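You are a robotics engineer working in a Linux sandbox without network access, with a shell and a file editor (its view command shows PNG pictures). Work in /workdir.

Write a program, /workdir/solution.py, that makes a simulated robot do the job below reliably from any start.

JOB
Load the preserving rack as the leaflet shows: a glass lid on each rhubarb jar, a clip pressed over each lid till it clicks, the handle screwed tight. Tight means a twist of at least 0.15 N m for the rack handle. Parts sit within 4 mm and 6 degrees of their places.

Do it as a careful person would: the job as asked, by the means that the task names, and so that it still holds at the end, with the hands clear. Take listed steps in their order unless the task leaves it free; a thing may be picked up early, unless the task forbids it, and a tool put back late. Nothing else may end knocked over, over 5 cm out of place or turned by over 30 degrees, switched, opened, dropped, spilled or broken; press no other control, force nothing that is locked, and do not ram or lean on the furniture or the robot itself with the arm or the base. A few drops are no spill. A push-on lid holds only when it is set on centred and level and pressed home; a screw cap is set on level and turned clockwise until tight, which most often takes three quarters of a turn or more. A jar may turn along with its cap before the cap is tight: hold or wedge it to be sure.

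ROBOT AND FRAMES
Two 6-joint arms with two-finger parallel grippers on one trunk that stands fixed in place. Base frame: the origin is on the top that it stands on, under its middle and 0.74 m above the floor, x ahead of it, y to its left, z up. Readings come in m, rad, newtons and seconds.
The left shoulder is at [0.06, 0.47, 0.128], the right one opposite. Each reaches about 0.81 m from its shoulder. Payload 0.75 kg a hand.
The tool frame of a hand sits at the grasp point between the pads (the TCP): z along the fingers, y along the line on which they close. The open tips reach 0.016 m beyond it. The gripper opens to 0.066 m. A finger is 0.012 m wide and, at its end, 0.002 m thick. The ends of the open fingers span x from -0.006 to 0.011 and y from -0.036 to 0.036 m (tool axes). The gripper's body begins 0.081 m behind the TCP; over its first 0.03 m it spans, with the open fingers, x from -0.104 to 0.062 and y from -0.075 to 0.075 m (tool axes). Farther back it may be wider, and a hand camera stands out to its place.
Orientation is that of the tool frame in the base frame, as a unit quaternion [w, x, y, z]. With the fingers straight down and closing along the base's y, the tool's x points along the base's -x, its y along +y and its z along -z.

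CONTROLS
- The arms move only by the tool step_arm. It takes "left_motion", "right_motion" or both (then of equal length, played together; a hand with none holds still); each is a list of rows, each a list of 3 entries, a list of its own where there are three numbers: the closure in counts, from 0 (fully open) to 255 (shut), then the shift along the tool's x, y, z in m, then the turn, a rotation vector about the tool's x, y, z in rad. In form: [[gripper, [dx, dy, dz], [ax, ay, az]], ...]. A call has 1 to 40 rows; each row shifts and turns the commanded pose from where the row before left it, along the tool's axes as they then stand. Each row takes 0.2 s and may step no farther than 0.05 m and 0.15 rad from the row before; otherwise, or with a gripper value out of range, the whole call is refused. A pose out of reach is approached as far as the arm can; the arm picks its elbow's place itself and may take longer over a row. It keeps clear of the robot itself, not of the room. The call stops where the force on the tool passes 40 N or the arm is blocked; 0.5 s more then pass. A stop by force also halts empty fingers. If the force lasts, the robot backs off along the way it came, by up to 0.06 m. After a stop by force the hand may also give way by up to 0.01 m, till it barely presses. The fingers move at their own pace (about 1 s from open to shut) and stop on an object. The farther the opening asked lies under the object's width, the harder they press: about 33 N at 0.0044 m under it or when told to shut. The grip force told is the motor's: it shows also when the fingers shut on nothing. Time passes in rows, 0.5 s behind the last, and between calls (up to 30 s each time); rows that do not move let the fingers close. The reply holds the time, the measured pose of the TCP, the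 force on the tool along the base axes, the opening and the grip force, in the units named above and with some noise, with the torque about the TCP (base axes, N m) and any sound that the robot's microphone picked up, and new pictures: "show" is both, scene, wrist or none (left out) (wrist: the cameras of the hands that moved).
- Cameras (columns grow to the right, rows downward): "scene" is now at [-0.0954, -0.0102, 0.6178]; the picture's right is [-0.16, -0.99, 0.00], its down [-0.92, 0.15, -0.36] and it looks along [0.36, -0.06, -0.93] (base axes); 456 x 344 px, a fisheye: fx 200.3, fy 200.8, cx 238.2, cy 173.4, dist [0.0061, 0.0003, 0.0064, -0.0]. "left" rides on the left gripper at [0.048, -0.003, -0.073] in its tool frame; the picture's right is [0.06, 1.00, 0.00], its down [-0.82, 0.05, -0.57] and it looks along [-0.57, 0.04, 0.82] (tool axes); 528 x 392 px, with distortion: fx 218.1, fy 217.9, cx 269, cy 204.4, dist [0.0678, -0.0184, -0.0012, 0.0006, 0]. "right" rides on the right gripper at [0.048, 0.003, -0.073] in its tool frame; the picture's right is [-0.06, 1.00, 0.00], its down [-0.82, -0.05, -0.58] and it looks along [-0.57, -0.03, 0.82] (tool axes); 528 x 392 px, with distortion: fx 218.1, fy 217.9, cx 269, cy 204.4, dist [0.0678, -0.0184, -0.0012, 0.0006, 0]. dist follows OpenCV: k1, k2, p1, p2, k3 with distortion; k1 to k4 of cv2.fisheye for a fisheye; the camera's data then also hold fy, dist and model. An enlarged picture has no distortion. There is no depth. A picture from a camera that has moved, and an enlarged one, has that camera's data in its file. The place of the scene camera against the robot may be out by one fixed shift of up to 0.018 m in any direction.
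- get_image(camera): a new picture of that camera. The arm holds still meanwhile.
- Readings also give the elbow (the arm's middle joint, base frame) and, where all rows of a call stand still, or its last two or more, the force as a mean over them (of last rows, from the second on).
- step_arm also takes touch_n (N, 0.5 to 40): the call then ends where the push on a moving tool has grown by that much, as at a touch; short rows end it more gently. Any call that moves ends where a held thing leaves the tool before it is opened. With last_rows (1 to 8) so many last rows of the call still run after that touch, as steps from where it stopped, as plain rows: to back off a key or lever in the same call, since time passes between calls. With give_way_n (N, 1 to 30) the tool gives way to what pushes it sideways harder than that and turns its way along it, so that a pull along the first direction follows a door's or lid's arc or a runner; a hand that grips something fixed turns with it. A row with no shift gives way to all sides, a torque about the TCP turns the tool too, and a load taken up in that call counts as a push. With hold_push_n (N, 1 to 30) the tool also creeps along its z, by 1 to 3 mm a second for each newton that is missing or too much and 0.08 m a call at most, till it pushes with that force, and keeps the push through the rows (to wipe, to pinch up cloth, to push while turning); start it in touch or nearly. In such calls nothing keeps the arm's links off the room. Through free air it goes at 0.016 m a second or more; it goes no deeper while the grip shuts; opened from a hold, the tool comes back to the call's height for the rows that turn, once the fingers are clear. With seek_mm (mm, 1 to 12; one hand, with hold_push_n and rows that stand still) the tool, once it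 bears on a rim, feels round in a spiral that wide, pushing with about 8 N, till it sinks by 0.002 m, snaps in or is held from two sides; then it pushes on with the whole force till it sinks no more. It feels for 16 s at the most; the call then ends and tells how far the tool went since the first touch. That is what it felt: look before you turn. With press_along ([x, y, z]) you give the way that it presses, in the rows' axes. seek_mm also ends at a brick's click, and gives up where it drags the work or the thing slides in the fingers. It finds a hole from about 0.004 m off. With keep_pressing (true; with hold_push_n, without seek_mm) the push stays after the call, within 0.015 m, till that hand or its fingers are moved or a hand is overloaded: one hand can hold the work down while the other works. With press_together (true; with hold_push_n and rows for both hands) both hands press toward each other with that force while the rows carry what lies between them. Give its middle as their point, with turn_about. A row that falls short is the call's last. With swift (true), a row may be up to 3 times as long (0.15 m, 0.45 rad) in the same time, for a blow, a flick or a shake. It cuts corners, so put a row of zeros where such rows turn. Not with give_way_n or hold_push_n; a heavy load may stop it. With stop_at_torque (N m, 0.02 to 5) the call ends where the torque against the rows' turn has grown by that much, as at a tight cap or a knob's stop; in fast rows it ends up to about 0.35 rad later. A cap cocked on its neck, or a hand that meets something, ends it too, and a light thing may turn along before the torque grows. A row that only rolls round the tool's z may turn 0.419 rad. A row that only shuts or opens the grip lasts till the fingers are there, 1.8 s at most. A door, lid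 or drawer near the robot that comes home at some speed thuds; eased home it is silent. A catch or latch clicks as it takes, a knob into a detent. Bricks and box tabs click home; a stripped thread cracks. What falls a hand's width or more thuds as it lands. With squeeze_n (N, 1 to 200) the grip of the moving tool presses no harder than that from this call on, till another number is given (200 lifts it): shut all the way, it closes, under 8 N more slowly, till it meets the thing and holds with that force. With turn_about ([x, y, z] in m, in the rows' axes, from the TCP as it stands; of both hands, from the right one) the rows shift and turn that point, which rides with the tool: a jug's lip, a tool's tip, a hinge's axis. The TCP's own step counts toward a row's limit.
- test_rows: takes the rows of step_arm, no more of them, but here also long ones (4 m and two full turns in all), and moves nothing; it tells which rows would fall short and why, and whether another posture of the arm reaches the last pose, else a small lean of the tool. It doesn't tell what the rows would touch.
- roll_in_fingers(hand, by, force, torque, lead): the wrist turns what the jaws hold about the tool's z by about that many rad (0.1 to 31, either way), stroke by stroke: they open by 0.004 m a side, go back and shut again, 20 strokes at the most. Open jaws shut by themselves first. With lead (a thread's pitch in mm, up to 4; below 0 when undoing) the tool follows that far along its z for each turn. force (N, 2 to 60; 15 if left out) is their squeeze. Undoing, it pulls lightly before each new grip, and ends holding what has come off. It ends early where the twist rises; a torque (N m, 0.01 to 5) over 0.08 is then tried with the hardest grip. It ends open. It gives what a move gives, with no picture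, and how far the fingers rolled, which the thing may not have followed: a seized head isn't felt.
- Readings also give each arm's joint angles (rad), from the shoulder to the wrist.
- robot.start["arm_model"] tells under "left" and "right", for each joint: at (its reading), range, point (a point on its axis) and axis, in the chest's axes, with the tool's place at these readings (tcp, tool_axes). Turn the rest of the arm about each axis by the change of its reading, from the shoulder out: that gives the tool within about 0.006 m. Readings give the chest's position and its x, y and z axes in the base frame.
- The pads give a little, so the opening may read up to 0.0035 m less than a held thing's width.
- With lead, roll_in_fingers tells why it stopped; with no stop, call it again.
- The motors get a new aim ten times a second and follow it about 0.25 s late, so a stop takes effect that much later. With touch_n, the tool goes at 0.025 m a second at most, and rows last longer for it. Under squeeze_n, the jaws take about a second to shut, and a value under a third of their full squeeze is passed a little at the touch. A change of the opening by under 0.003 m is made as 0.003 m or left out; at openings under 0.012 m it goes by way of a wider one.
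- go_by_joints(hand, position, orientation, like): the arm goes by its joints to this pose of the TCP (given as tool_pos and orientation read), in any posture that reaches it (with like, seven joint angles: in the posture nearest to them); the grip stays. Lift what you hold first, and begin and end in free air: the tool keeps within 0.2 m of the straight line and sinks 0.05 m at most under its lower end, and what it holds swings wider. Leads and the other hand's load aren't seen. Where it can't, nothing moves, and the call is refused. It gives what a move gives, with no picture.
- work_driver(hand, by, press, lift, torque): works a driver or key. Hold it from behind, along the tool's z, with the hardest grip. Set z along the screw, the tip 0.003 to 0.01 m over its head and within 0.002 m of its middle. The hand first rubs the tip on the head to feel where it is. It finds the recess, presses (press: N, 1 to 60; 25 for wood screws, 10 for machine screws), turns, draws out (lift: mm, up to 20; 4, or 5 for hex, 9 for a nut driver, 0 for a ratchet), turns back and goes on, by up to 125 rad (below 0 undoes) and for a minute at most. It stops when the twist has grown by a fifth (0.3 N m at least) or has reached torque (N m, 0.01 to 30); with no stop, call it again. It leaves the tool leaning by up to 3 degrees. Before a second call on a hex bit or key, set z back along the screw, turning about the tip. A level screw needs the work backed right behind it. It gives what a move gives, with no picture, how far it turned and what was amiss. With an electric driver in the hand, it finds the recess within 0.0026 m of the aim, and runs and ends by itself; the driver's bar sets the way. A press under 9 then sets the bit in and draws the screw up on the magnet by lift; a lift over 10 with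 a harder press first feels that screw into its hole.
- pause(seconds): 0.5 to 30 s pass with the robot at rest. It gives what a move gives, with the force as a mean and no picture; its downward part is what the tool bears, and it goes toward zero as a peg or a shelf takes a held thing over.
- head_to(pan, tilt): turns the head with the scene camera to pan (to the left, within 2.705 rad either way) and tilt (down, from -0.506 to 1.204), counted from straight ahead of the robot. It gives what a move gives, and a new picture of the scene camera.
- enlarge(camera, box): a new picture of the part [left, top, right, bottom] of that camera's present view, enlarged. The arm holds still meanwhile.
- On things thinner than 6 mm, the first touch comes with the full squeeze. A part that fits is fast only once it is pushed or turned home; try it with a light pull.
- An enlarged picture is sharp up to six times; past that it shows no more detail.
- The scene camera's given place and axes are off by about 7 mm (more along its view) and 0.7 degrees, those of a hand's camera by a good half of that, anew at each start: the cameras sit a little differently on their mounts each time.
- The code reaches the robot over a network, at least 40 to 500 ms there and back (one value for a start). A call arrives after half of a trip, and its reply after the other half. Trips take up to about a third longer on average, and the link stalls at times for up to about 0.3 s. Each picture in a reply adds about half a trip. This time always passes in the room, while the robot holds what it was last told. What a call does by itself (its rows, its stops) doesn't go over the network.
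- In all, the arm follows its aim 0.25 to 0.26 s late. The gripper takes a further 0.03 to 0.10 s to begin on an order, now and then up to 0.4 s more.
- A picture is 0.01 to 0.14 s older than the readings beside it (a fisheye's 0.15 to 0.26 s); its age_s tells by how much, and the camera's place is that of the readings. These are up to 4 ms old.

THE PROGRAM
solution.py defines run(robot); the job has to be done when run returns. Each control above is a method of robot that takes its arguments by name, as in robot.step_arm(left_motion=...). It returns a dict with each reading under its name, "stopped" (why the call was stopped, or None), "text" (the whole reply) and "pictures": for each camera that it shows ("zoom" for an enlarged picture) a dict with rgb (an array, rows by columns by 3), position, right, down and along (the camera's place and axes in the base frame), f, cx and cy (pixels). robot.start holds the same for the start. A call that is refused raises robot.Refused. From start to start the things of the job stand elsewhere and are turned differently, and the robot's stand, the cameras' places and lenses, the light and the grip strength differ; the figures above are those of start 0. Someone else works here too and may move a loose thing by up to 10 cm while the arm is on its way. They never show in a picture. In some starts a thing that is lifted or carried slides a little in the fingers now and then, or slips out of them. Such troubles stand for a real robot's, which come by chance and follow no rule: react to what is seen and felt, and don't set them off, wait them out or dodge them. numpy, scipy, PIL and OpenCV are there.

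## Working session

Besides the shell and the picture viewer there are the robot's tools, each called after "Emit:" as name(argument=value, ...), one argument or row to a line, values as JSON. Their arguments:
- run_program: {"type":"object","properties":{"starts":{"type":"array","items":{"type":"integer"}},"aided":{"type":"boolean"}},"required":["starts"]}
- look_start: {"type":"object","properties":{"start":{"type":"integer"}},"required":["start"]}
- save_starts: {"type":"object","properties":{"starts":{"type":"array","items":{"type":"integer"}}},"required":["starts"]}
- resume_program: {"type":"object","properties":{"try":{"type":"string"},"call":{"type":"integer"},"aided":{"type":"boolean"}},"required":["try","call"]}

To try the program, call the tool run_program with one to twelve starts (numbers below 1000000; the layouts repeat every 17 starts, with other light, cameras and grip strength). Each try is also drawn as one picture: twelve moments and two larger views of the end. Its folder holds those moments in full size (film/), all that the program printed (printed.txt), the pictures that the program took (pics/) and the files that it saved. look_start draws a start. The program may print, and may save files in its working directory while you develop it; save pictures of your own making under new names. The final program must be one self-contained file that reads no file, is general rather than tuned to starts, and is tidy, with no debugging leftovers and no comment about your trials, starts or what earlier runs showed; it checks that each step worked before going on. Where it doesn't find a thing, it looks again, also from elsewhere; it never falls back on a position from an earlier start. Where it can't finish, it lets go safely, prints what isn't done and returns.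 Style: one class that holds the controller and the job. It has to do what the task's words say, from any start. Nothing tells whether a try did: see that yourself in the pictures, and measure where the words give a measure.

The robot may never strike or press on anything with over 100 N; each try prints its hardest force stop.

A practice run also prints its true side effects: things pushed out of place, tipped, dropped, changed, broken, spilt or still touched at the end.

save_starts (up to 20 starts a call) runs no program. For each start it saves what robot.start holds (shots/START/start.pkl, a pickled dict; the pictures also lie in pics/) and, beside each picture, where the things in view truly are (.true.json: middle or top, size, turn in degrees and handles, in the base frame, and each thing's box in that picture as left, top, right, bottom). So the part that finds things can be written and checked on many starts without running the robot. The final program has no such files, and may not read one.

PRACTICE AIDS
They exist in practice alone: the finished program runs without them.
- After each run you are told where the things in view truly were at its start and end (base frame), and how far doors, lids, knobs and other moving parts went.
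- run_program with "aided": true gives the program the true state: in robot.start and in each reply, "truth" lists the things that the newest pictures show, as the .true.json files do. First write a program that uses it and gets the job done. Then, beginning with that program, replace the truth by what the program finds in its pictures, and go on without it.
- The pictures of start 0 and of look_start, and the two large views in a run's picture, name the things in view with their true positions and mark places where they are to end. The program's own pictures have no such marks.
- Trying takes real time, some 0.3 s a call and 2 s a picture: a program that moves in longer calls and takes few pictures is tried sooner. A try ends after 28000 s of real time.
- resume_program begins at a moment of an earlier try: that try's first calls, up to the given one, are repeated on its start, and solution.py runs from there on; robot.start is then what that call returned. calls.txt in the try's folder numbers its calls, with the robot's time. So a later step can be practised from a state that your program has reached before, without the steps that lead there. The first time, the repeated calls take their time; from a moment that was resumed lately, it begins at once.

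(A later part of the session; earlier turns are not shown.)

```bash
cd /workdir; cat src/d_job.py
```

```text
    # ------------------------------------------------------------ picking up and putting down

    @staticmethod
    def grasp_point(part, R):
        return part.p + UP * part.kind.grip - R[:, 2] * part.kind.depth

    def grasp_axes(self, arm, part):
        """The least leaning way to take the part that is in reach and clear of its neighbours, and its cost."""
        toward, obstacles = bearing(arm.name, part.p), self.obstacles(but=part)
        if part.kind is CLIP:
            headings = yaw_of(part.R) + np.array([-np.pi / 2, np.pi / 2])
        else:
            headings = toward + np.radians(np.arange(-90, 91, 15))
        lift = 0.06 if part.kind is HANDLE else 0.025
        options = [(np.inf, hand_axes(toward))]
        for heading in headings:
            for lean in np.radians(np.arange(0, 73, 2.5)):
                R = hand_axes(heading, lean)
                p = self.grasp_point(part, R)
                if in_reach(arm.name, p, R) and in_reach(arm.name, p + lift * UP, R):
                    jam = self.intrusion(p + gripper_points(FULL_OPENING) @ R.T, obstacles, 0.006) + 0.004
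                    options.append((lean + 0.15 * abs(wrap(heading - toward)) + 60 * max(jam, 0), R))
                    break
        return min(options, key=lambda option: option[0])

    def reach_for(self, arm, part):
        """Brings the open fingers round the part, looking twice on the way."""
        of_kind = part.kind
        above = of_kind.height - of_kind.grip + 0.024 - of_kind.depth
        cost, R = self.grasp_axes(arm, part)
        if cost == np.inf:
            raise RuntimeError(f"the {of_kind.name} is out of reach")
        self.travel(arm, self.grasp_point(part, R) - R[:, 2] * (above + 0.04), R)
        self.locate(arm, self.hand_view(arm), [part], part.p + UP * of_kind.mark, 0.026, SURE)
        R = self.grasp_axes(arm, part)[1]
        self.glide(arm, [(self.grasp_point(part, R) - R[:, 2] * above, R)], 0.015)
        self.locate(arm, self.hand_view(arm), [part], part.p + UP * of_kind.mark, 0.006, SURE)
        if of_kind is CLIP:
            self.grip(arm, 0.036)
        R = self.grasp_axes(arm, part)[1]
        pads, goal = UP * of_kind.depth, part.p + UP * of_kind.grip
        self.glide(arm, [(self.grasp_point(part, R) - R[:, 2] * above * 0.7, R)], 0.008)
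        self.steer(arm, pads, goal - R[:, 2] * above * 0.7, 0.001, 0.004)
        self.steer(arm, pads, goal, 0.001, 0.0012)

    def shut_on(self, arm, part):
        self.grip(arm, 0)
        self.note("grip", part.kind.name, round(self.opening(arm), 4), np.degrees(tilt_of(-self.pose(arm)[1])).round())
        if abs(self.opening(arm) - part.kind.width) > min(0.005, part.kind.width / 2):
            raise RuntimeError(f"the fingers missed the {part.kind.name}")

    def pick(self, arm, part):
        self.reach_for(arm, part)
        p, R = self.pose(arm)
        self.shut_on(arm, part)
        slide = R[:, 1] * (R[:, 1] @ (p - part.p - UP * part.kind.grip))
        arm.held, part.grasp = part, (R.T @ (part.p + slide - p), R.T @ part.R)
        if part.kind is not HANDLE and norm((part.p - self.rack.p)[:2]) > 0.12:
            self.vacated.append(part.p)
        self.shift(arm, UP * (0.052 if part.kind is HANDLE else 0.016), 0.006)
        self.locate_held(arm, self.hand_view(arm))

    def let_go(self, arm):
        """Opens the fingers and draws them back."""
        narrow = self.opening(arm) < 0.04
        if arm.held:
            self.carried(arm).R = about_z(yaw_of(arm.held.R))
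        arm.held = None
        self.grip(arm, self.opening(arm) + 0.017 if narrow else FULL_OPENING)
        self.shift(arm, -self.pose(arm)[1][:, 2] * 0.045)
        if narrow:
            self.grip(arm, FULL_OPENING)

    @staticmethod
    def holding_pose(arm, foot, yaw):
        """The pose of the tool that has the held part upright at that place."""
        p, R = arm.held.grasp
        R = about_z(yaw) @ R.T
        return foot - R @ p, R

    def placing_yaw(self, arm, foot, hover, yaws=None):
        """The turn of the held part with which the hand has most room and ease at that place."""
        obstacles, options = self.obstacles(), []
        for yaw in np.radians(np.arange(0, 360, 10)) if yaws is None else yaws:
            p, R = self.holding_pose(arm, foot, yaw)
            jam = self.intrusion(p + gripper_points(FULL_OPENING)[4:] @ R.T, obstacles, 0.006) + 0.006
            twist = wrap(heading_of(R) - bearing(arm.name, foot))
            wrist_straight = max(0.45 - joints_for(arm.name, p, R)[4], 0)
            far = sum(not in_reach(arm.name, p + height * UP, R) for height in (0, hover))
            options.append((abs(twist) + 200 * max(jam, 0) + 4 * wrist_straight + 10 * far, yaw))
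        return min(options)[1]

    def lower(self, arm, z, doubt, least_step=0.0025):
        """Lowers the held part in steps until it bears on something; returns how far over z that is.

        Within `doubt` of z the steps are small, and it goes no farther than that under z.
        """
        p, R = self.pose(arm)
        over = self.carried(arm).p[2] - z
        while over > -doubt:
            step = np.clip(over - doubt, least_step, 0.008)
            p = p - step * UP
            self.glide(arm, [(p, R)], 0.004, learn=False)
            before, over = over, self.carried(arm).p[2] - z
            if before - over < 0.3 * step and self.pose(arm)[0][2] - p[2] > 0.0025:
                break
        self.note("lowered", round(over * 1e3, 1))
        return over

    def free_spots(self, part):
        """Places on the part's own board from which others have been taken."""
        others = self.obstacles(but=part)
        return [spot for spot in self.vacated if np.all(norm(others[:, :2] - spot[:2]) > others[:, 2] + 0.045)]

    def put_down(self, arm, spot):
        self.travel(arm, *self.holding_pose(arm, spot + 0.02 * UP, self.placing_yaw(arm, spot, 0.02)))
        self.locate_held(arm, self.hand_view(arm))
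        self.lower(arm, spot[2], 0.012)
        self.let_go(arm)

    def bring_near(self, part):
        """Moves a part that is too far for the left hand's upright grasp to a nearer place."""
        spots = [spot for spot in self.free_spots(part) if norm(spot - part.p) < 0.3 and
                 norm(spot - SHOULDER["left"]) < norm(part.p - SHOULDER["left"]) - 0.02]
        if spots:
            arm = min((self.left, self.right), key=lambda arm: self.grasp_axes(arm, part)[0])
            if arm is self.right:
                self.rest(self.left)
            self.pick(arm, part)
            self.put_down(arm, min(spots, key=lambda spot: norm(spot - SHOULDER["left"])))
            if arm is self.right:
                self.rest(arm)

    def take(self, of_kind):
        """Picks up the handiest loose part of the kind with the left hand."""
        parts = [part for part in self.loose if part.kind is of_kind]
        if not parts:
            raise RuntimeError(f"no {of_kind.name} is in sight")
        part = min(parts, key=lambda part: self.grasp_axes(self.left, part)[0] + norm(part.p - SHOULDER["left"]))
        if self.grasp_axes(self.left, part)[0] > of_kind.lean:
            self.bring_near(part)
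        self.pick(self.left, part)

    # ------------------------------------------------------------ loading the rack

    def on_rack(self, point):
        return self.rack.p + self.rack.R @ point

    def seat(self, slot, of_kind):
        """Where the foot of the slot's next part belongs."""
        middle = slot.parts[-1].p if slot.parts else self.on_rack(slot.point)
        return middle * FLAT + UP * (self.rack.p[2] + of_kind.seat + 0.0015)

    def look_at_rack(self, point=np.zeros(3)):
        arm = self.left
        height = max(part.p[2] + part.kind.height for part in self.assembly()) + 0.09
        heading = bearing(arm.name, self.on_rack(point))
        self.travel(arm, self.on_rack(point) + about_z(heading) @ [-0.02, 0, height], hand_axes(heading, 0.1))
        view = self.hand_view(arm)
        self.locate_rack(view, point + CUP_RIM * UP, 0.03)
        return view

    def seat_yaws(self, of_kind):
        """Clips lie along the rack; the handle is held so that the camera sees between the jars to its foot."""
        if of_kind is CLIP:
            return yaw_of(self.rack.R) + np.array([0, np.pi])
        if of_kind is HANDLE:
            return yaw_of(self.rack.R) - heading_of(self.left.held.grasp[1].T) + np.arange(4) * np.pi / 2

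    def hover(self, slot):
        """Brings the held part just over its seat, looking at both."""
        arm, part = self.left, self.left.held
        of_kind = part.kind
        heights = (0.1, 0.05, 0.015, 0.004) if of_kind is HANDLE else (0.022, 0.016, 0.005)

        def over_seat(height):
            return self.seat(slot, of_kind) + UP * (of_kind.entry + height)

        for _ in range(TRIES):
            yaw = self.placing_yaw(arm, self.seat(slot, of_kind), of_kind.entry + heights[0], self.seat_yaws(of_kind))
            self.travel(arm, *self.holding_pose(arm, over_seat(heights[0]), yaw))
            yaw -= yaw_of(self.rack.R)
            for height in heights[1:]:
                view = self.hand_view(arm)
                self.locate_held(arm, view)
                self.locate_rack(view, slot.point + UP * (of_kind.seat + of_kind.entry), 0.012 if height == heights[1] else 0)
                if norm((self.carried(arm).p - over_seat(0))[:2]) > 0.02:
                    break
                self.glide(arm, [self.holding_pose(arm, over_seat(height), yaw + yaw_of(self.rack.R))], 0.006)
                self.steer(arm, part.grasp[0], over_seat(height))
            else:
                return
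        raise RuntimeError("the rack does not stay in its place")

    def press_clip(self):
        arm = self.left
        for force in (14, 22, 30):
            if not self.clicked:
                self.play(arm, self.still(arm, 10), hold_push_n=force, press_along=(self.pose(arm)[1].T @ -UP).tolist())
                self.lose_aim(arm)
                self.note("pressed", force, self.clicked)
        return self.clicked

    def find_stud(self):
        """Sinks the handle's foot onto the stud; tells whether it is on.

        The pictures leave the distance along the line of sight in doubt.  A touch on the stud, off its
        middle, settles that and gives the height under which the foot can only have sunk.
        """
        arm, handle = self.left, self.left.held
        top = self.seat(self.stud, HANDLE) + UP * HANDLE.entry
        sight = top - self.hand_view(arm).eye
        level = about_z(np.arctan2(sight[1], sight[0]))
        self.steer(arm, handle.grasp[0], top + level @ [0.0045, 0, 0.005])
        over = self.lower(arm, top[2], 0.006, 0.0015)
        self.note("down", self.stud)
        if abs(over) > 0.006:
            return False
        top = top + sight * over / sight[2]
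        for along, across in (0, 0), (-1, 0), (1, 0), (0, 1), (0, -1), (-2, 0), (-1, 1), (-1, -1), (1, 1), (1, -1), (2, 0):
            self.shift(arm, 0.007 * UP, 0.004)
            self.steer(arm, handle.grasp[0], top + level @ [0.0016 * along, 0.0016 * across, 0.003], 0.0006, 0.0012)
            self.note("over", self.stud)
            sunk = self.lower(arm, top[2] - HANDLE.entry, 0.008, 0.0015) < 0.0016
            self.locate_held(arm, self.hand_view(arm))
            self.note("down", self.stud)
            if sunk and -0.007 < self.carried(arm).p[2] - top[2] < -0.002:
                return True
        return False

    def set_home(self, slot):
        """Brings the hovering part onto its seat; tells whether it got there."""
        of_kind = self.left.held.kind
        if of_kind is HANDLE:
            return self.find_stud()
        over = self.lower(self.left, self.seat(slot, of_kind)[2], 0.005)
        return over < max(0.0035, of_kind.entry / 3) and (of_kind is not CLIP or self.press_clip())

    def put(self, slot):
        """Puts the held part on its seat and lets go."""
        arm, of_kind = self.left, self.left.held.kind
        slot.tried, self.clicked = True, False
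        for _ in range(TRIES):
            self.hover(slot)
            self.note("over", slot)
            if self.set_home(slot):
                return self.let_go(arm)
            self.shift(arm, UP * (of_kind.entry + 0.012), 0.006)
        raise RuntimeError(f"the {of_kind.name} does not go home")

    def inspect(self, view, slot, part):
        """Looks for the part about the slot's seat; tells whether it is there, and whether it sits right."""
        part.p = self.seat(slot, part.kind)
        shift, spin, quality = self.fit(view, [part], part.p + UP * part.kind.mark, 0.01, 0.06)
        part.p, part.R = part.p + shift, about_z(yaw_of(spin)) @ part.R
        askew = abs(wrap(yaw_of(part.R) - yaw_of(self.rack.R), np.pi)) if part.kind is CLIP else 0
        self.note("inspect", part, shift * 1e3, np.degrees([tilt_of(spin), askew]), round(quality, 2))
        return quality > 0.25, norm(shift[:2]) < 0.0045 and -0.006 < shift[2] < 0.0045 and max(tilt_of(spin), askew) < 0.1

    def load(self, of_kind):
        """Puts one more part of the kind in its place, and checks that it sits there."""
        arm = self.left
        if of_kind is HANDLE:
            slot = self.stud
        else:
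            source = np.mean([part.p for part in self.loose if part.kind is of_kind] or [self.rack.p], axis=0)
            slot = max(self.cups, key=lambda cup: (-len(cup.parts), cup.tried, norm(self.on_rack(cup.point) - source)))
        part, there, right = new_part(of_kind, self.seat(slot, of_kind), yaw_of(self.rack.R)), False, False
        if slot.tried:
            there, right = self.inspect(self.look_at_rack(slot.point), slot, part)
            right &= there and (of_kind is not CLIP or self.clicked)
        if not right:
            if there:
                self.loose.append(part)
                self.pick(arm, part)
            else:
                self.take(of_kind)
            part = arm.held
            self.put(slot)
            view = self.hand_view(arm)
            self.locate_rack(view, slot.point + UP * of_kind.seat, 0)
            if not all(self.inspect(view, slot, part)):
                raise RuntimeError(f"the {of_kind.name} does not sit right")
        self.loose, slot.tried = without(self.loose, [part]), False
        slot.parts.append(part)

    def screw_handle(self):
        """Turns the handle clockwise, stroke by stroke, until it is tight."""
        arm, (handle,) = self.left, self.stud.parts
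        R = hand_axes(bearing(arm.name, handle.p))
        self.travel(arm, self.grasp_point(handle, R) + 0.045 * UP, R)
        self.locate_rack(self.hand_view(arm), UP * HANDLE.grip, 0.01)
        knob = self.on_rack(UP * (HANDLE.seat + HANDLE.grip))
        self.glide(arm, [(knob + 0.03 * UP, R)], 0.008)
        self.steer(arm, np.zeros(3), knob + 0.03 * UP)
        self.steer(arm, np.zeros(3), knob)
        turned = strained = 0.0
        while turned < 50:
            self.grip(arm, 0.05)
            self.roll(arm, -2.6 - self.read_joints(arm)[5])
            self.shut_on(arm, handle)
            while self.twist(arm) < TIGHT and strained < 0.5 and self.read_joints(arm)[5] < 2.4:
                before = self.read_joints(arm)[5]
                if self.twist(arm) < 0.12:
                    self.roll(arm, 2.6 - before, 0.15, stop_at_torque=0.1)
                else:
                    self.roll(arm, 0.08)
                    strained += 0.08 * (self.twist(arm) > 0.2)
                turned += self.read_joints(arm)[5] - before
                self.note("screw", round(turned, 2), round(self.twist(arm), 3), self.pose(arm)[0] * 1e3, self.now["left_ft_force"])
            if self.twist(arm) >= TIGHT or strained >= 0.5:
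                self.let_go(arm)
                return self.rest(arm)
        raise RuntimeError("the handle does not get tight")

    # ------------------------------------------------------------ the leaflet

    def find_leaflet(self):
        """Finds the leaflet, which may stand tipped back, round where it was last."""
        middle = self.leaflet.p * FLAT if self.leaflet else np.array([0.25, 0.3, 0.0])
        for aside, tilt in (0, 1.1), (0.5, 1.2), (-0.5, 0.95):
            view, found = self.face(0.65 * np.arctan2(middle[1], middle[0]) + aside, tilt), []
            for tip in 0, -0.17:
                guess = SimpleNamespace(kind=LEAFLET, p=middle + 0.015 * UP, R=turn([tip, 0, 0]))
                for _, (leaflet,) in sightings(view, [guess], grid(0.24, 0.015), np.radians(np.arange(-12, 97, 6)), count=4):
                    for _ in range(3):
                        shift, spin, quality = track(view, visible_edges(view.eye, [leaflet], []), leaflet.p,
                                                     [0.02] * 3 + [0.07, 0.03, 0.05], axes=leaflet.R)
                        leaflet.p, leaflet.R = leaflet.p + shift, spin @ leaflet.R
                    found.append((quality, leaflet))
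            quality, leaflet = best_of(found)
            self.note("leaflet", view, quality, leaflet)
            if quality > SURE:
                if tilt_of(leaflet.R) < 0.06:
                    leaflet.R = about_z(yaw_of(leaflet.R))
                drop = UP * (0.096 * np.sin(tilt_of(leaflet.R)) - leaflet.p[2])
                leaflet.p = leaflet.p + drop
                if not self.leaflet:
                    self.scene_shift, self.leaflet_home = drop, ((leaflet.p + 0.13 * leaflet.R[:, 2]) * FLAT, yaw_of(leaflet.R))
                if not self.leaflet or norm(leaflet.p - self.leaflet.p) > 0.03:
                    self.leaflet = leaflet
                return
        raise RuntimeError("the leaflet is not in sight")

    def follow_lane(self, arm, p, R, height):
        """Takes the hand along the lane to where it holds the leaflet at that pose, or to a height above that."""
        self.fix_aim(arm)
        start, end = self.pose(arm)[0][0] + 0.02, p[0]
        stops = [stop for stop in LANE if min(start, end) + 0.02 < stop[0][0] < max(start, end) - 0.02]
        poses = [(foot + axes @ RIDGE_GRASP + height * UP, axes @ RIDGE_AXES) for foot, axes in stops[::1 if start > end else -1] + [(p, R)]]
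        path = self.raised_path(arm, poses)
        self.glide(arm, [(np.maximum(place, [-1, -1, poses[-1][0][2]]), axes) for place, axes in path] + poses[-1:], 0.022, learn=False)

    def move_leaflet(self, p, R):
        """Carries the leaflet by its ridge to that pose."""
        arm, leaflet = self.left, self.leaflet
        grasp = leaflet.p + leaflet.R @ RIDGE_GRASP, leaflet.R @ RIDGE_AXES
        self.follow_lane(arm, leaflet.p - 0.06 * grasp[1][:, 2], leaflet.R, 0)
        self.glide(arm, [grasp], 0.012, learn=False)
        self.shut_on(arm, leaflet)
        arm.held, leaflet.grasp = leaflet, (-RIDGE_AXES.T @ RIDGE_GRASP, RIDGE_AXES.T)
        self.shift(arm, 0.036 * UP, learn=False)
        self.follow_lane(arm, p, R, 0.04)
        self.lower(arm, 0.002, 0.004)
        self.let_go(arm)
        self.shift(arm, 0.03 * UP, learn=False)

    def park_leaflet(self):
        self.find_leaflet()
        self.move_leaflet(*LANE[-1])
        self.follow_lane(self.left, *LANE[0], 0.08)
        self.rest(self.left)

    def leaflet_place(self):
        """The pose nearest to where the leaflet stood at which its foot is clear of everything."""
        home, yaw = self.leaflet_home
        obstacles = np.vstack([self.obstacles(but=self.leaflet), [*SHOULDER["left"][:2], 0.07, 0], [0, 0, 0.05, 0]])
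        options = []
        for angle in 0, -0.15, 0.15, -0.3, 0.3:
            R, places = about_z(yaw + angle), home + grid(0.15, 0.004)
            local = (obstacles[:, :2] - places[:, None, :2]) @ R[:2, :2]
            room = (norm(np.maximum(np.abs(local) - [0.21, 0.096], 0)) - obstacles[:, 2]).min(1)
            cost = norm(places - home) + 0.04 * abs(angle) + 10 * np.maximum(0.012 - room, 0)
            options.append((-cost.min(), (places[cost.argmin()], R)))
        return best_of(options)[1]

    def return_leaflet(self):
        p, R = self.leaflet_place()
        self.note("place", (p - self.leaflet_home[0]) * 1e3, np.degrees(yaw_of(R) - self.leaflet_home[1]))
        self.find_leaflet()
        if norm(self.leaflet.p - p) > 0.025:
            self.move_leaflet(p, R)
            self.find_leaflet()
        if norm(self.leaflet.p - p) > 0.025:
            raise RuntimeError("the leaflet is not back in its place")

    # ------------------------------------------------------------ the order of the steps

    def get_ready(self):
        for arm in self.left, self.right:
            self.fix_aim(arm)
            self.find_lens(arm)
        self.rest(self.right)
        p, R = self.pose(self.left)
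        self.glide(self.left, [(p * FLAT + 0.34 * UP, R)])

    def take_stock(self):
        """Surveys the table, and corrects that by how far off the hand finds the rack to be."""
        self.survey()
        seen = self.rack.p
        self.look_at_rack()
        self.find_lens(self.left)
        self.look_at_rack()
        self.note("error", (self.rack.p - seen) * 1e3)
        if norm(self.rack.p - seen) < 0.04:
            self.scene_shift = self.scene_shift + self.rack.p - seen
            for part in self.loose:
                part.p = part.p + (self.rack.p - seen) * FLAT

    def free_hands(self):
        """Sets down what is held and takes the hands up, open."""
        for arm in self.left, self.right:
            if arm.held and arm.held.kind is not LEAFLET:
                self.shift(arm, 0.015 * UP, learn=False)
                spots = self.free_spots(arm.held)
                self.put_down(arm, min(spots or self.vacated, key=lambda spot: norm(spot - arm.held.p)))
            elif arm.held:
                self.lower(arm, 0.002, 0.004)
                self.let_go(arm)
            elif arm.jaws != OPEN or not arm.aim_known:
                self.let_go(arm)

    def start_afresh(self):
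        self.free_hands()
        self.rest(self.right)
        self.rest(self.left)
        self.take_stock()

    def attempt(self, step, recover):
        """Tries the step until it works, recovering between the tries; tells whether it did."""
        for count in range(TRIES):
            try:
                if count:
                    recover()
                step()
                return True
            except (RuntimeError, self.robot.Refused) as trouble:
                print(f"At {self.now['time_s']:.0f} s: {trouble}.")
                self.note("trouble", trouble)
        return False

    def run(self):
        steps = [("finding the parts", self.take_stock)]
        steps += [(f"{of_kind.name} {number}", partial(self.load, of_kind)) for of_kind in (JAR, LID, CLIP) for number in (1, 2, 3, 4)]
        steps += [("setting the handle on", partial(self.load, HANDLE)), ("screwing the handle tight", self.screw_handle)]
        if self.attempt(self.get_ready, self.free_hands) and self.attempt(self.park_leaflet, self.free_hands):
            while steps and self.attempt(steps[0][1], self.start_afresh):
                self.note("done", steps[0][0])
                steps.pop(0)
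        undone = [name for name, _ in steps]
        self.attempt(self.free_hands, self.free_hands)
        if self.leaflet and not self.attempt(self.return_leaflet, self.free_hands):
            undone.append("putting the leaflet back")
            self.attempt(self.free_hands, self.free_hands)
        print("Not done: " + ", ".join(undone) + "." if undone else "The rack is loaded and its handle is tight.")
```

```bash
cd /workdir; cat src/a_geometry.py src/z_dev.py; cat mk.sh
```

```text
"""Loads the preserving rack: four jars, a glass lid and a spring clip on each, and the screwed handle.

Parts are found by fitting edge models to the pictures.  The arms are soft and their readings are
skewed, so every grasp and every placing is steered by the hand's own camera.
"""
from functools import partial
from types import SimpleNamespace

import cv2
import numpy as np
from scipy.spatial.transform import Rotation

UP = np.array([0.0, 0.0, 1.0])
FLAT = np.array([1.0, 1.0, 0.0])
OPEN, SHUT = 0, 255
FULL_OPENING = 0.066


# ---------------------------------------------------------------- geometry

def unit(v):
    return v / (np.linalg.norm(v, axis=-1, keepdims=True) + 1e-12)


def norm(v):
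    return np.linalg.norm(v, axis=-1)


def turn(vector):
    return Rotation.from_rotvec(vector).as_matrix()


def turn_of(matrix):
    return Rotation.from_matrix(matrix).as_rotvec()


def about_y(angle):
    c, s = np.cos(angle), np.sin(angle)
    return np.array([[c, 0, s], [0, 1, 0], [-s, 0, c]])


def about_z(angle):
    c, s = np.cos(angle), np.sin(angle)
    return np.array([[c, -s, 0], [s, c, 0], [0, 0, 1]])


def wrap(angle, period=2 * np.pi):
    return (angle + period / 2) % period - period / 2


def yaw_of(R):
    return np.arctan2(R[1, 0] - R[0, 1], R[0, 0] + R[1, 1])


def tilt_of(R):
    return np.arccos(np.clip(R[2, 2], -1, 1))


def hand_axes(heading, lean=0.0):
    """Fingers down, leaning by `lean` toward `heading`, with the camera on the side behind."""
    return about_z(heading) @ about_y(np.pi - lean)


def heading_of(R):
    return np.arctan2(-R[0, 1], R[1, 1])


def between(start, end, step, angle_step):
    """Poses from just after `start` up to `end`, no farther apart than the given steps."""
    (p0, R0), (p1, R1) = start, end
    spin = turn_of(R0.T @ R1)
    count = max(1, int(np.ceil(max(norm(p1 - p0) / step, norm(spin) / angle_step))))
    return [(p0 + (p1 - p0) * i / count, R0 @ turn(spin * i / count)) for i in range(1, count + 1)]


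# ---------------------------------------------------------------- the arms

SHOULDER = {"left": np.array([0.06, 0.47, 0.128]), "right": np.array([0.06, -0.47, 0.128])}
UPPER_ARM, FOREARM, HAND = np.array([0.05955, 0.0, 0.3]), 0.3, 0.1997
WRIST_REACH = 0.583
JOINT_RANGE = np.array([[-3.0, -1.75, 0.1, -2.3, 0.22, -2.9], [3.0, 1.18, 2.75, 2.3, 2.05, 2.9]])


def bearing(hand, p):
    return np.arctan2(p[1] - SHOULDER[hand][1], p[0] - SHOULDER[hand][0])


def chain(hand, q):
    """Place and axis of each joint, and the pose of the tool."""
    R = about_z(q[0])
    axes = [UP, R[:, 1], R[:, 1]]
    R = R @ about_y(q[1])
    elbow = SHOULDER[hand] + R @ UPPER_ARM
    R = R @ about_y(q[2])
    wrist = elbow + R[:, 2] * FOREARM
    R = R @ about_z(q[3])
    axes += [R[:, 2], R[:, 1]]
    R = R @ about_y(q[4]) @ about_z(q[5])
    places = [SHOULDER[hand], SHOULDER[hand], elbow, wrist, wrist, wrist]
    return np.array(places), np.array(axes + [R[:, 2]]), (wrist + R[:, 2] * HAND, R)


def joints_for(hand, p, R, near=None):
    wrist = p - R[:, 2] * HAND - SHOULDER[hand]
    upper, kink = norm(UPPER_ARM), np.arctan2(UPPER_ARM[0], UPPER_ARM[2])
    bend = np.arccos(np.clip((wrist @ wrist - upper ** 2 - FOREARM ** 2) / (2 * upper * FOREARM), -1, 0.99))
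    rise = np.arctan2(norm(wrist[:2]), wrist[2]) - np.arctan2(FOREARM * np.sin(bend), upper + FOREARM * np.cos(bend))
    waist = np.arctan2(wrist[1], wrist[0])
    M = (about_z(waist) @ about_y(rise + bend)).T @ R
    q = np.array([waist, rise - kink, bend + kink, np.arctan2(M[1, 2], M[0, 2]),
                  np.arccos(np.clip(M[2, 2], -1, 1)), np.arctan2(M[2, 1], -M[2, 0])])
    if near is None:
        return q
    flipped = q * [1, 1, 1, 1, -1, 1] + [0, 0, 0, np.pi, 0, np.pi]
    return min((near + wrap(option - near) for option in (q, flipped)), key=lambda option: np.abs(option - near).sum())


def in_reach(hand, p, R):
    q = joints_for(hand, p, R)
    stretch = norm(p - R[:, 2] * HAND - SHOULDER[hand])
    return stretch < WRIST_REACH and np.all(q > JOINT_RANGE[0]) and np.all(q < JOINT_RANGE[1])


def joint_lag(hand, q):
    """How far each soft joint sags under the arm's weight, and how far friction makes it trail."""
    places, axes, (tool, _) = chain(hand, q)

    def lever(point, joint):
        return axes[joint] @ np.cross(UP, point - places[joint])

    elbow, wrist = places[2], places[3]
    shoulder_load = (0.9 * lever(elbow, 1) + lever(wrist, 1) + 0.5 * lever(tool, 1)) / 2.4
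    elbow_load = (lever(wrist, 2) + 0.5 * lever(tool, 2)) / 1.5
    sag = -np.array([0, 60 * shoulder_load, 22 * elbow_load, 40 * lever(tool, 3), 30 * lever(tool, 4), 0])
    play = np.array([2.5, 8 + 31 * abs(shoulder_load), 7, 2, 3.5, 2.5])
    return sag / 1000, play / 1000


def gripper_points(opening):
    """Points on the outside of the gripper, in tool axes."""
    points = []
    for side in (-1, 1):
        for back in np.linspace(0, 0.09, 7):
            y = side * (opening / 2 + 0.002 + 0.4 * back)
            points += [[0.008 + 0.2 * back, y, 0.016 - back], [-0.004 - 0.35 * back, y, 0.016 - back]]
        points.append([0.062, side * 0.018, -0.066])
    points += [[x, y, z] for x in (-0.104, -0.05, 0.0, 0.062) for y in np.linspace(-0.075, 0.075, 5)
               for z in (-0.081, -0.12)]
    return np.array(points)



import pickle, time, re, base64, zlib, io, traceback
np.set_printoptions(precision=1, suppress=True, linewidth=200)
NAMES = {'rhubarb jar': JAR, 'glass lid': LID, 'spring clip': CLIP, 'rack handle': HANDLE, 'preserving rack': RACK, 'preserving rack leaflet': LEAFLET}
KINDS = {k.name: k for k in list(globals().values()) if isinstance(k, SimpleNamespace) and hasattr(k, 'solids')}
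def dumps(o):
    f = io.BytesIO(); P = type('P', (pickle.Pickler,), {'persistent_id': lambda s, x: x.name if isinstance(x, SimpleNamespace) and hasattr(x, 'solids') else None}); P(f).dump(o); return base64.b64encode(zlib.compress(f.getvalue())).decode()
def loads(b): return type('U', (pickle.Unpickler,), {'persistent_load': lambda s, n: KINDS[n]})(io.BytesIO(zlib.decompress(base64.b64decode(b)))).load()
def draw(view, edges, scale=2):
    im = cv2.resize(((view.rgb[:, :, ::-1] / 255.) ** .75 * 255).astype(np.uint8), None, fx=scale, fy=scale, interpolation=cv2.INTER_CUBIC)
    u, _, ok = edge_pixels(view, edges[:, :3], edges[:, 3:6])
    for q, c in zip(u[ok], edges[ok, 6]): cv2.circle(im, tuple(int(z) for z in (q + .5) * scale), 1, [(0, 255, 255), (255, 0, 0), (0, 255, 0)][int(c)], -1)
    return im
class Dev(RackLoader):
    def __init__(s, robot):
        super().__init__(robot); s.log = []; s.marks = {}; s.text = open('notes.txt', 'w'); s.truth = robot.start.get('truth') or []; s.fits = []; s.last = None
    def call(s, control, **k):
        r = super().call(control, **k)
        if r.get('truth'): s.truth = r['truth']
        s.log.append((control, k, {a: b for a, b in r.items() if a != 'pictures'}, {c: {a: b for a, b in p.items() if a != 'rgb'} for c, p in r.get('pictures', {}).items()}))
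        if r.get('stopped'): s.say('STOPPED', r['stopped'])
        for line in r['text'].split('\n'):
            if not re.match(r'(left|right)_|time_s|chest|head pan|(left|right) joints allow|taken|stops so far|stopped|[\d.]+ times', line): s.say('TEXT', line[:400])
        return r
    def say(s, *a): print(len(s.log), *a, file=s.text, flush=True)
    def glide(s, arm, poses, *a, **k):
        p0 = s.pose(arm)[0]; super().glide(arm, poses, *a, **k); p, R = s.pose(arm); B = about_z(bearing(arm.name, p)).T
        s.say('  glide', arm.name[0], B @ (poses[-1][0] - p0) * 1e3, 'err', B @ (p - poses[-1][0]) * 1e3, 'trim', arm.trim * 1e3, 'F', np.array(s.now[arm.name + '_ft_force']))
    def note(s, what, *a):
        if what in ('locate', 'held'):
            view, edges, parts, shift, spin, q = a
            s.say(what, parts[0].kind.name, 'shift', shift * 1e3, 'turn', np.degrees(turn_of(spin)), 'q %.2f' % q, 'skew', np.degrees(turn_of(s.left.skew)))
            cv2.imwrite('v%03d_%s_%s.jpg' % (len(s.log), what, parts[0].kind.name), draw(view, edges), [1, 80])
            s.fits.append((len(s.log), what, view.eye.copy(), view.axes.copy(), [(p.kind.name, p.p.copy(), p.R.copy()) for p in parts], [(p.kind.name, p.p.copy(), p.R.copy()) for p in s.parts()], shift, spin, q, s.pose(s.left)))
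        elif what == 'leaflet':
            view, q, P = a; s.say('leaflet q %.2f' % q, P.p * 1e3, np.degrees([yaw_of(P.R), tilt_of(P.R)]), s.true(P))
            cv2.imwrite('v%03d_leaflet.jpg' % len(s.log), draw(view, visible_edges(view.eye, [P], [])), [1, 80])
        elif what == 'found': s.say('  found', a[1].kind.name, '%.2f' % a[0], a[1].p * 1e3)
        elif what in ('over', 'down'):
            arm = s.left; part = s.carried(arm)
            if part.kind is HANDLE:
                w = s.hand_view(arm); z = s.hand_view(arm, part.p, w); s.fits.append((len(s.log), 'zoom', z.eye.copy(), z.axes.copy(), [('handle', part.p.copy(), part.R.copy())], [(p.kind.name, p.p.copy(), p.R.copy()) for p in s.parts()], 0, 0, 0, s.pose(arm))); s.say('TRUE', s.true(part), s.true(s.rack))
            s.say(what, part.kind.name, (part.p - s.seat(a[0], part.kind)) * 1e3, 'tilt %.1f' % np.degrees(tilt_of(part.R)))
        elif what == 'inspect': s.say('inspect', a[0].kind.name, *a[1:], s.true(a[0]))
        elif what == 'done': s.play(s.left, s.still(s.left)); s.say('DONE', a[0], 't %.0f' % s.now['time_s']); s.mark(a[0])
        elif what == 'trouble': s.say('TROUBLE', a[0], [f.name for f in traceback.extract_tb(a[0].__traceback__)][1:])
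        else: s.say(what, *a)
    def save(s): pickle.dump(s.log, open('log.pkl', 'wb')); pickle.dump(s.marks, open('marks.pkl', 'wb')); pickle.dump(s.fits, open('fits.pkl', 'wb'))
    def mark(s, name):
        s.marks[name] = (len(s.log), dumps({k: v for k, v in s.__dict__.items() if k not in ('robot', 'now', 'log', 'text', 'marks', 'truth', 'fits')}))
    def restore(s, blob): s.__dict__.update(loads(blob))
    def true(s, part):
        T = [t for t in s.truth if NAMES.get(t['name']) is part.kind]
        if not T: return ''
        t = min(T, key=lambda t: norm(np.array(t['centre'][:2]) - part.p[:2])); return 'true %s foot %s yaw %s tilt %s' % (t['centre'][:2], t['foot_top_z'][0], t['yaw'], t['tilt'])
#!/bin/sh
cd /workdir/src && cat a_geometry.py b_vision.py c_control.py d_job.py z_dev.py "$@" > ../solution.py && cd .. && python3 -c "import solution"
```

```bash
cd /workdir; cat src/b_vision.py
```

```text
# ---------------------------------------------------------------- edge models
# An edge list has a row for each sample: point, tangent, cue and weight.  RED edges have the
# redder side, DARK edges the darker side, on the tangent's left as the camera sees it.

ANY, RED, DARK = 0, 1, 2
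CUE, WEIGHT = 6, 7


def edge_list(points, tangents, cue, weight):
    n = len(points)
    return np.column_stack([points, np.broadcast_to(tangents, (n, 3)), np.full(n, cue), np.full(n, weight)])


def segment(a, b, cue=ANY, n=8, weight=1.0):
    a, b = np.array(a, float), np.array(b, float)
    return edge_list(a + (np.arange(n)[:, None] + 0.5) / n * (b - a), unit(b - a), cue, weight)


def ring(radius, z, cue=ANY, n=40, weight=1.0, way=1):
    angle = np.arange(n) * 2 * np.pi / n
    c, s = np.cos(angle), np.sin(angle)
    return edge_list(np.c_[radius * c, radius * s, np.full(n, z)], way * np.c_[-s, c, 0 * c], cue, weight)


def flanks(radius, z0, z1, eye, cue=ANY, n=8, weight=1.0):
    """The two straight outlines of an upright cylinder."""
    distance, toward = norm(eye[:2]), np.arctan2(eye[1], eye[0])
    aside = np.arccos(min(1, radius / distance))
    lines = []
    for angle, heights in ((toward + aside, (z0, z1)), (toward - aside, (z1, z0))):
        ends = [[radius * np.cos(angle), radius * np.sin(angle), z] for z in heights]
        lines.append(segment(*ends, cue, n, weight * (distance > radius)))
    return np.vstack(lines)


def block_outline(centre, half, rounding, eye, cue):
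    half, eye = half - rounding, eye - centre
    lines = []
    for k in range(3):
        i, j = (k + 1) % 3, (k + 2) % 3
        for si, sj in ((-1, -1), (-1, 1), (1, -1), (1, 1)):
            if (si * eye[i] > half[i]) != (sj * eye[j] > half[j]):
                middle, along = np.zeros(3), np.eye(3)[k]
                middle[i], middle[j] = si * half[i], sj * half[j]
                outward = unit(np.cross(along, eye - middle))
                way = np.sign(outward @ middle)
                middle += centre + way * outward * rounding
                lines.append(segment(middle - way * along * half[k], middle + way * along * half[k], cue, 8))
    return np.vstack(lines)


def weighted(edges, factor):
    edges[:, WEIGHT] *= factor
    return edges


def near_side(edges, eye):
    return ((eye[:2] - edges[:, :2]) * edges[:, :2]).sum(1) > 0


def near_half(edges, eye):
    return edges[near_side(edges, eye)]


def far_half(edges, eye):
    return edges[~near_side(edges, eye)]


def radius_seen_at(edges, eye, z):
    """How far from the axis the lines of sight through the edges pass the height z."""
    return norm(eye[:2] + (edges[:, :2] - eye[:2]) * (z - eye[2]) / (edges[:, 2:3] - eye[2] + 1e-9))


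def behind_box(points, eye, centre, half):
    sight = eye - points + 1e-12
    a, b = (centre - half - points) / sight, (centre + half - points) / sight
    return np.maximum(np.minimum(a, b).max(1), 0) < np.minimum(np.maximum(a, b).min(1), 1)


def behind_cylinder(points, eye, radius, z0, z1):
    sight = eye - points + 1e-12
    t0, t1 = np.sort(np.clip([(z0 - points[:, 2]) / sight[:, 2], (z1 - points[:, 2]) / sight[:, 2]], 0, 1), axis=0)
    t = np.clip(-(points[:, :2] * sight[:, :2]).sum(1) / (sight[:, :2] ** 2).sum(1), t0, t1)
    return (t1 > t0) & (norm(points[:, :2] + t[:, None] * sight[:, :2]) < radius)


def jar_outline(eye):
    mouth, fruit, top = ring(0.0241, 0.075, RED), ring(0.0236, 0.0641, RED), ring(0.028, 0.075)
    mouth[radius_seen_at(mouth, eye, 0.0641) > 0.0236, CUE:] = ANY, 0.5
    return np.vstack([mouth, fruit[radius_seen_at(fruit, eye, 0.075) < 0.0241],
                      weighted(top, 1 - 0.6 * near_side(top, eye)), near_half(ring(0.028, 0.0669), eye),
                      near_half(ring(0.0251, 0.0059, RED, weight=0.5), eye),
                      near_half(ring(0.0276, 0.001, weight=0.5), eye),
                      flanks(0.0251, 0.008, 0.052, eye, RED, weight=0.5), flanks(0.0276, 0.004, 0.052, eye, weight=0.5)])


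def lid_outline(eye):
    rubber = ring(0.028, 0.0085, RED)
    rubber[near_side(rubber, eye), 2] -= 0.0024
    return np.vstack([rubber, ring(0.0226, 0.0085, RED, way=-1), far_half(ring(0.0275, 0.018, weight=0.5), eye)])


CLIP_BLOCK = np.array([0, 0, 0.0336]), np.array([0.0097, 0.0067, 0.0064])


def clip_outline(eye):
    x, y, z = 0.0295, 0.0092, 0.0272
    front = y * np.sign(eye[1])
    steel = np.vstack([line for side in (-1, 1) for line in (
        segment([-x, side * y, z], [x, side * y, z], n=16), segment([side * x, -y, z], [side * x, y, z], n=6),
        segment([side * x, front, 0.025], [side * x, front, 0.007], n=6, weight=0.5))])
    centre, half = CLIP_BLOCK
    return np.vstack([block_outline(centre, half, 0.0015, eye, RED),
                      steel[~behind_box(steel[:, :3], eye, centre, half + 0.001 * FLAT)]])


CUPS = np.array([[0.045, 0.045, 0], [-0.045, 0.045, 0], [-0.045, -0.045, 0], [0.045, -0.045, 0]])
CUP_FLOOR, CUP_RIM = 0.007, 0.027


def rack_outline(eye):
    lines = [ring(0.009, 0.0155, n=12)]
    for k, cup in enumerate(CUPS):
        for line in ring(0.0314, CUP_RIM, n=32), near_half(ring(0.0314, CUP_FLOOR, n=24, weight=0.4), eye - cup):
            line[:, :3] += cup
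            lines.append(line)
        R = about_z(k * np.pi / 2)
        z = 0 if R[:, 0] @ eye > 0.0834 else CUP_FLOOR
        lines.append(segment(R @ [0.0834, -0.06, z], R @ [0.0834, 0.06, z], n=16))
    edges = np.vstack(lines)
    for cup in CUPS:
        points = edges[:, :3] - cup
        edges = edges[(norm(points[:, :2]) < 0.032) | ~behind_cylinder(points, eye - cup, 0.033, 0, CUP_RIM)]
    return edges


def handle_outline(eye):
    shaft = np.vstack([flanks(0.0047, 0.036, 0.106, eye, n=12), flanks(0.0078, 0.001, 0.028, eye, n=6),
                       near_half(ring(0.0075, 0.0, n=16), eye)])
    shoulder = far_half(ring(0.0157, 0.1354, n=24), eye)
    return np.vstack([shaft[~behind_cylinder(shaft[:, :3], eye, 0.0165, 0.114, 0.141)],
                      flanks(0.0157, 0.1144, 0.1354, eye), near_half(ring(0.0157, 0.1144, n=24), eye),
                      ring(0.0118, 0.141, n=20), shoulder[radius_seen_at(shoulder, eye, 0.141) > 0.0133]])


def holder_outline(eye):
    top = ring(0.018, 0.04, RED, n=28)
    top[near_side(top, eye), CUE:] = ANY, 0.4
    return np.vstack([top, ring(0.0093, 0.04, DARK, n=16), flanks(0.018, 0.002, 0.038, eye, RED, n=6),
                      near_half(ring(0.018, 0, RED, n=28), eye)])


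RIDGE = np.array([0, 0.056, 0.263])


def leaflet_outline(eye):
    """A leaning card on a flat foot, both paler than the table."""
    face = np.array([[-0.21, -0.093, 0.005], RIDGE - [0.21, 0, 0], RIDGE + [0.21, 0, 0], [0.21, -0.093, 0.005]])
    foot = np.array([[-0.21, -0.096, 0.002], [-0.21, 0.096, 0.002], [0.21, 0.096, 0.002], [0.21, -0.096, 0.002]])
    face = face[::1 if np.cross(face[3] - face[0], face[1] - face[0]) @ (eye - face[0]) > 0 else -1]
    sides = list(zip(face, np.roll(face, -1, 0)))
    low = np.vstack([segment(a, b, DARK, n) for a, b, n in zip(foot, foot[1:], (10, 20, 10))])
    free = np.any([(low[:, :3] - eye) @ np.cross(a - eye, b - eye) < 0 for a, b in sides], axis=0)
    return np.vstack([segment(a, b, DARK, int(60 * norm(b - a))) for a, b in sides] + [low[free]])


def finger_outline(opening):
    lines = []
    for side in (-1, 1):
        front, rear = np.array([0.0075, side * opening / 2, 0.016]), np.array([-0.0025, side * opening / 2, 0.016])
        outer = front + [0, side * 0.002, 0]
        for a, b in ((outer + np.array([0.216, side * 0.397, -1]) * 0.025, outer),
                     (0.9 * front + 0.1 * rear, 0.1 * front + 0.9 * rear),
                     (rear, rear + np.array([-0.353, side * 0.095, -1]) * 0.03)):
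            lines.append(segment(*((a, b)[::side]), DARK, 10))
    return np.vstack(lines)


def kind(name, outline, solids, **more):
    """`solids` are upright cylinders (x, y, radius, foot, top) that enclose the part."""
    return SimpleNamespace(name=name, outline=outline, solids=np.array(solids), height=max(s[4] for s in solids), **more)


# mark: the height that pictures fix best; grip: the height that the pads take; depth: where on the
# pads, beyond the TCP; width: between the pads; lean: the most with which it is put in its place;
# seat: the height of its foot on the rack; entry: how far it slides down onto that seat.
JAR = kind("jar", jar_outline, [[0, 0, 0.029, 0, 0.074]],
           mark=0.072, grip=0.06, depth=0.0, width=0.056, lean=0.36, seat=0.007, entry=0.02)
LID = kind("lid", lid_outline, [[0, 0, 0.029, 0.004, 0.018]],
           mark=0.0085, grip=0.0135, depth=0.01, width=0.056, lean=0.36, seat=0.076, entry=0.006)
CLIP = kind("clip", clip_outline, [[x, 0, 0.012, 0, 0.028] for x in (-0.023, -0.008, 0.008, 0.023)] + [[0, 0, 0.012, 0.027, 0.04]],
            mark=0.03, grip=0.0355, depth=0.01, width=0.019, lean=0.22, seat=0.068, entry=0.026)
HANDLE = kind("handle", handle_outline, [[0, 0, 0.006, 0, 0.107], [0, 0, 0.017, 0.107, 0.141]],
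              mark=0.125, grip=0.124, depth=0.0, width=0.031, lean=np.inf, seat=0.02, entry=0.004)
RACK = kind("rack", rack_outline, [[x, y, 0.033, 0, CUP_RIM] for x, y, _ in CUPS])
LEAFLET = kind("leaflet", leaflet_outline, [[x, y, 0.04, 0, top] for x in np.linspace(-0.18, 0.18, 7)
                                            for y, top in ((-0.06, 0.1), (-0.01, 0.2), (0.056, 0.265))], width=0.003)
HOLDER = kind("holder", holder_outline, [[0, 0, 0.018, 0, 0.04]])
BOARD = 0.009


def new_part(of_kind, p, yaw=0.0):
    return SimpleNamespace(kind=of_kind, p=np.array(p, float), R=about_z(yaw))


def without(parts, unwanted):
    return [part for part in parts if not any(part is other for other in unwanted)]


def moved(edges, p, R):
    return np.column_stack([edges[:, :3] @ R.T + p, edges[:, 3:6] @ R.T, edges[:, CUE:]])


def posed(parts, shift, angle=0.0):
    """Copies of the parts, turned about the first of them and shifted."""
    pivot, spin = parts[0].p, about_z(angle)
    return [SimpleNamespace(kind=part.kind, p=pivot + shift + spin @ (part.p - pivot), R=spin @ part.R) for part in parts]


def visible_edges(eye, parts, others):
    """The edges of the parts that none of the others hides from the eye."""
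    found = []
    for part in parts:
        edges = moved(part.kind.outline(part.R.T @ (eye - part.p)), part.p, part.R)
        for other in others:
            if other is not part and norm(np.cross(other.p - eye, unit(part.p - eye))) < 0.25:
                points, from_eye = (edges[:, :3] - other.p) @ other.R, (eye - other.p) @ other.R
                for x, y, *cylinder in other.kind.solids:
                    edges[behind_cylinder(points - [x, y, 0], from_eye - [x, y, 0], *cylinder), WEIGHT] = 0
        found.append(edges[edges[:, WEIGHT] > 0])
    return np.vstack(found)


# ---------------------------------------------------------------- pictures

def make_view(picture):
    rgb = np.asarray(picture["rgb"])
    return SimpleNamespace(rgb=rgb, log=np.log(rgb.astype(np.float32) + 12), slopes={},
                           eye=np.array(picture["position"], float),
                           axes=np.array([picture["right"], picture["down"], picture["along"]], float),
                           f=np.array([picture["f"], picture.get("fy", picture["f"])]),
                           centre=np.array([picture["cx"], picture["cy"]]), dist=picture.get("dist"),
                           fisheye=picture.get("model") == "fisheye", hidden=np.zeros(rgb.shape[:2], np.uint8))


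def project(view, points):
    seen = (points - view.eye) @ view.axes.T
    xy, z, k = seen[..., :2], seen[..., 2:], view.dist
    r = norm(xy)[..., None] + 1e-12
    if view.fisheye:
        angle = np.arctan2(r, z)
        xy = xy * angle * np.polyval([*k[::-1], 1], angle ** 2) / r
    else:
        xy = xy / np.maximum(z, 0.2 * r)
        if k is not None:
            r2 = np.minimum((xy ** 2).sum(-1, keepdims=True), 3)
            skewed = np.array([k[3], k[2]])
            xy = xy * (1 + k[0] * r2 + k[1] * r2 ** 2 + 2 * (xy @ skewed)[..., None]) + r2 * skewed
    return xy * view.f + view.centre


def edge_pixels(view, points, tangents):
    """Where edge points lie in the picture, their normals there, and which of them are in sight."""
    pixels = project(view, points)
    along = unit(project(view, points + tangents * 1e-4) - pixels)
    limit = np.array(view.hidden.shape[::-1]) - 3
    index = np.clip(pixels, 0, limit).astype(int)
    sight = np.all((pixels > 2) & (pixels < limit), -1) & (view.hidden[index[..., 1], index[..., 0]] == 0)
    return pixels, along[..., ::-1] * [1, -1], sight


def edge_response(view, pixels, normals, cue, blur):
    """The contrast across supposed edges, and a score from -1 to 1 for how like an edge they are."""
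    if blur not in view.slopes:
        smooth = cv2.GaussianBlur(view.log, (0, 0), blur) * np.float32(np.hypot(blur, 1) / 8)
        view.slopes[blur] = [cv2.Sobel(smooth, cv2.CV_32F, *order) for order in ((1, 0), (0, 1))]
    gx, gy = [cv2.remap(slope, pixels.astype(np.float32), None, cv2.INTER_LINEAR) for slope in view.slopes[blur]]
    nx, ny = normals[..., :1], normals[..., 1:]

    def contrast(slope):
        red, light = slope[..., 0] - slope[..., 1], slope.mean(-1)
        return np.where(cue == ANY, np.hypot(light, red), np.where(cue == RED, 1.5 * red, -light))

    across, along = contrast(gx * nx + gy * ny), np.abs(contrast(gy * nx - gx * ny))
    return across, (across - along * (cue == ANY)) / (np.hypot(across, along) + np.where(cue == DARK, 0.06, 0.02))


def grid(half, step, heights=(0.0,)):
    ticks = np.arange(-round(half / step), round(half / step) + 1) * step
    return np.array([[x, y, z] for x in ticks for y in ticks for z in heights])


def shift_scores(view, edges, shifts, blur=2.0):
    """How well the picture shows the edges under each of the shifts."""
    scores = []
    for some in np.array_split(shifts, 1 + len(shifts) * len(edges) // 200000):
        pixels, normals, sight = edge_pixels(view, edges[:, :3] + some[:, None], edges[:, 3:6])
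        weight = sight * edges[:, WEIGHT]
        score = edge_response(view, pixels, normals, edges[:, CUE], blur)[1]
        scores.append((score * weight).sum(1) / (0.7 * weight.sum(1) + 0.3 * edges[:, WEIGHT].sum()))
    return np.concatenate(scores)


def peaks(shifts, scores, count, apart):
    """The indices of the best scores whose shifts lie apart from each other."""
    scores, found = scores.copy(), []
    for _ in range(count):
        if scores.max() > -np.inf:
            found.append(scores.argmax())
            scores[norm(shifts[:, :2] - shifts[found[-1], :2]) < apart] = -np.inf
    return found


def nearest_edges(view, pixels, normals, cue, reach):
    """The offset along each normal to the likeliest edge in the picture, and how sure that is."""
    offsets = np.arange(-int(2.5 * reach + 2), int(2.5 * reach + 2) + 1.0)
    strength, score = edge_response(view, pixels + offsets[:, None, None] * normals, normals, cue, 1.0)
    peak = (strength[1:-1] > strength[:-2]) & (strength[1:-1] >= strength[2:])
    sure = peak * np.maximum(score[1:-1], 0) ** 2 * np.exp(-0.5 * (offsets[1:-1, None] / reach) ** 2)
    best, each = sure.argmax(0), np.arange(len(pixels))
    a, b, c = strength[best, each], strength[best + 1, each], strength[best + 2, each]
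    return offsets[best + 1] + np.clip(0.5 * (a - c) / (a - 2 * b + c - 1e-9), -0.5, 0.5), sure[best, each]


def track(view, edges, pivot, spread, shift=(0, 0, 0), axes=np.eye(3), reaches=(5, 4, 3, 3, 2, 2, 1.5, 1.5, 1, 1)):
    """Fits the edges to the picture as a rigid body.

    `spread` is the expected size of its shift and of its turn about the pivot, along `axes`.
    Returns the shift, the turn and the share of the edges in sight that were met.
    """
    if len(edges) < 10:
        return np.array(shift, float), np.eye(3), 0.0
    scale = np.kron(np.eye(2), axes) * spread
    state = np.linalg.solve(scale, np.r_[shift, 0, 0, 0])
    for reach in reaches:
        motion = scale @ state
        spin = turn(motion[3:])
        arms = (edges[:, :3] - pivot) @ spin.T
        points = pivot + motion[:3] + arms
        pixels, normals, sight = edge_pixels(view, points, edges[:, 3:6] @ spin.T)
        push = np.stack([((project(view, points + d * 1e-5) - pixels) * normals).sum(1) * 1e5 for d in np.eye(3)], 1)
        jacobian = np.hstack([push, np.cross(arms, push)]) @ scale
        offsets, sure = nearest_edges(view, pixels, normals, edges[:, CUE], reach)
        weight = sight * edges[:, WEIGHT]
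        firm = jacobian.T * (sure * weight / (reach ** 2 + 2))
        state = state + np.linalg.solve(firm @ jacobian + np.eye(6), firm @ offsets - state)
    motion = scale @ state
    return motion[:3], turn(motion[3:]), (sure * weight).sum() / (weight.sum() + 8)


def sightings(view, parts, shifts, angles=(0.0,), others=(), count=3):
    """The likeliest places of the parts, as one upright body: pairs of quality and posed copies, best first."""
    distance, step = norm(view.eye - parts[0].p), np.diff(np.unique(shifts[:, 0]))[0]
    blur = np.clip(round(0.4 * step * view.f[0] / distance), 1.5, 4)
    tiles, scores = np.round(shifts[:, :2] / (0.5 * distance)), np.zeros((len(angles), len(shifts)))
    for tile in np.unique(tiles, axis=0):
        inside = np.all(tiles == tile, axis=1)
        middle = shifts[inside].mean(0)
        for k, angle in enumerate(angles):
            body = posed(parts, middle, angle)
            edges = visible_edges(view.eye, body, body)
            scores[k, inside] = shift_scores(view, edges[::1 + len(edges) // 120], shifts[inside] - middle, blur)
    found = []
    for k in peaks(shifts, scores.max(0), count, max(0.02, 2.5 * step)):
        body = posed(parts, shifts[k], angles[scores[:, k].argmax()])
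        edges = visible_edges(view.eye, body, body + list(others))
        shift, spin, quality = track(view, edges, body[0].p, [step, step, 0.004, 0.01, 0.01, 0.1])
        found.append((quality, posed(body, shift, yaw_of(spin))))
    return sorted(found, key=lambda pair: -pair[0])


def best_of(pairs):
    return max(pairs, key=lambda pair: pair[0])
```

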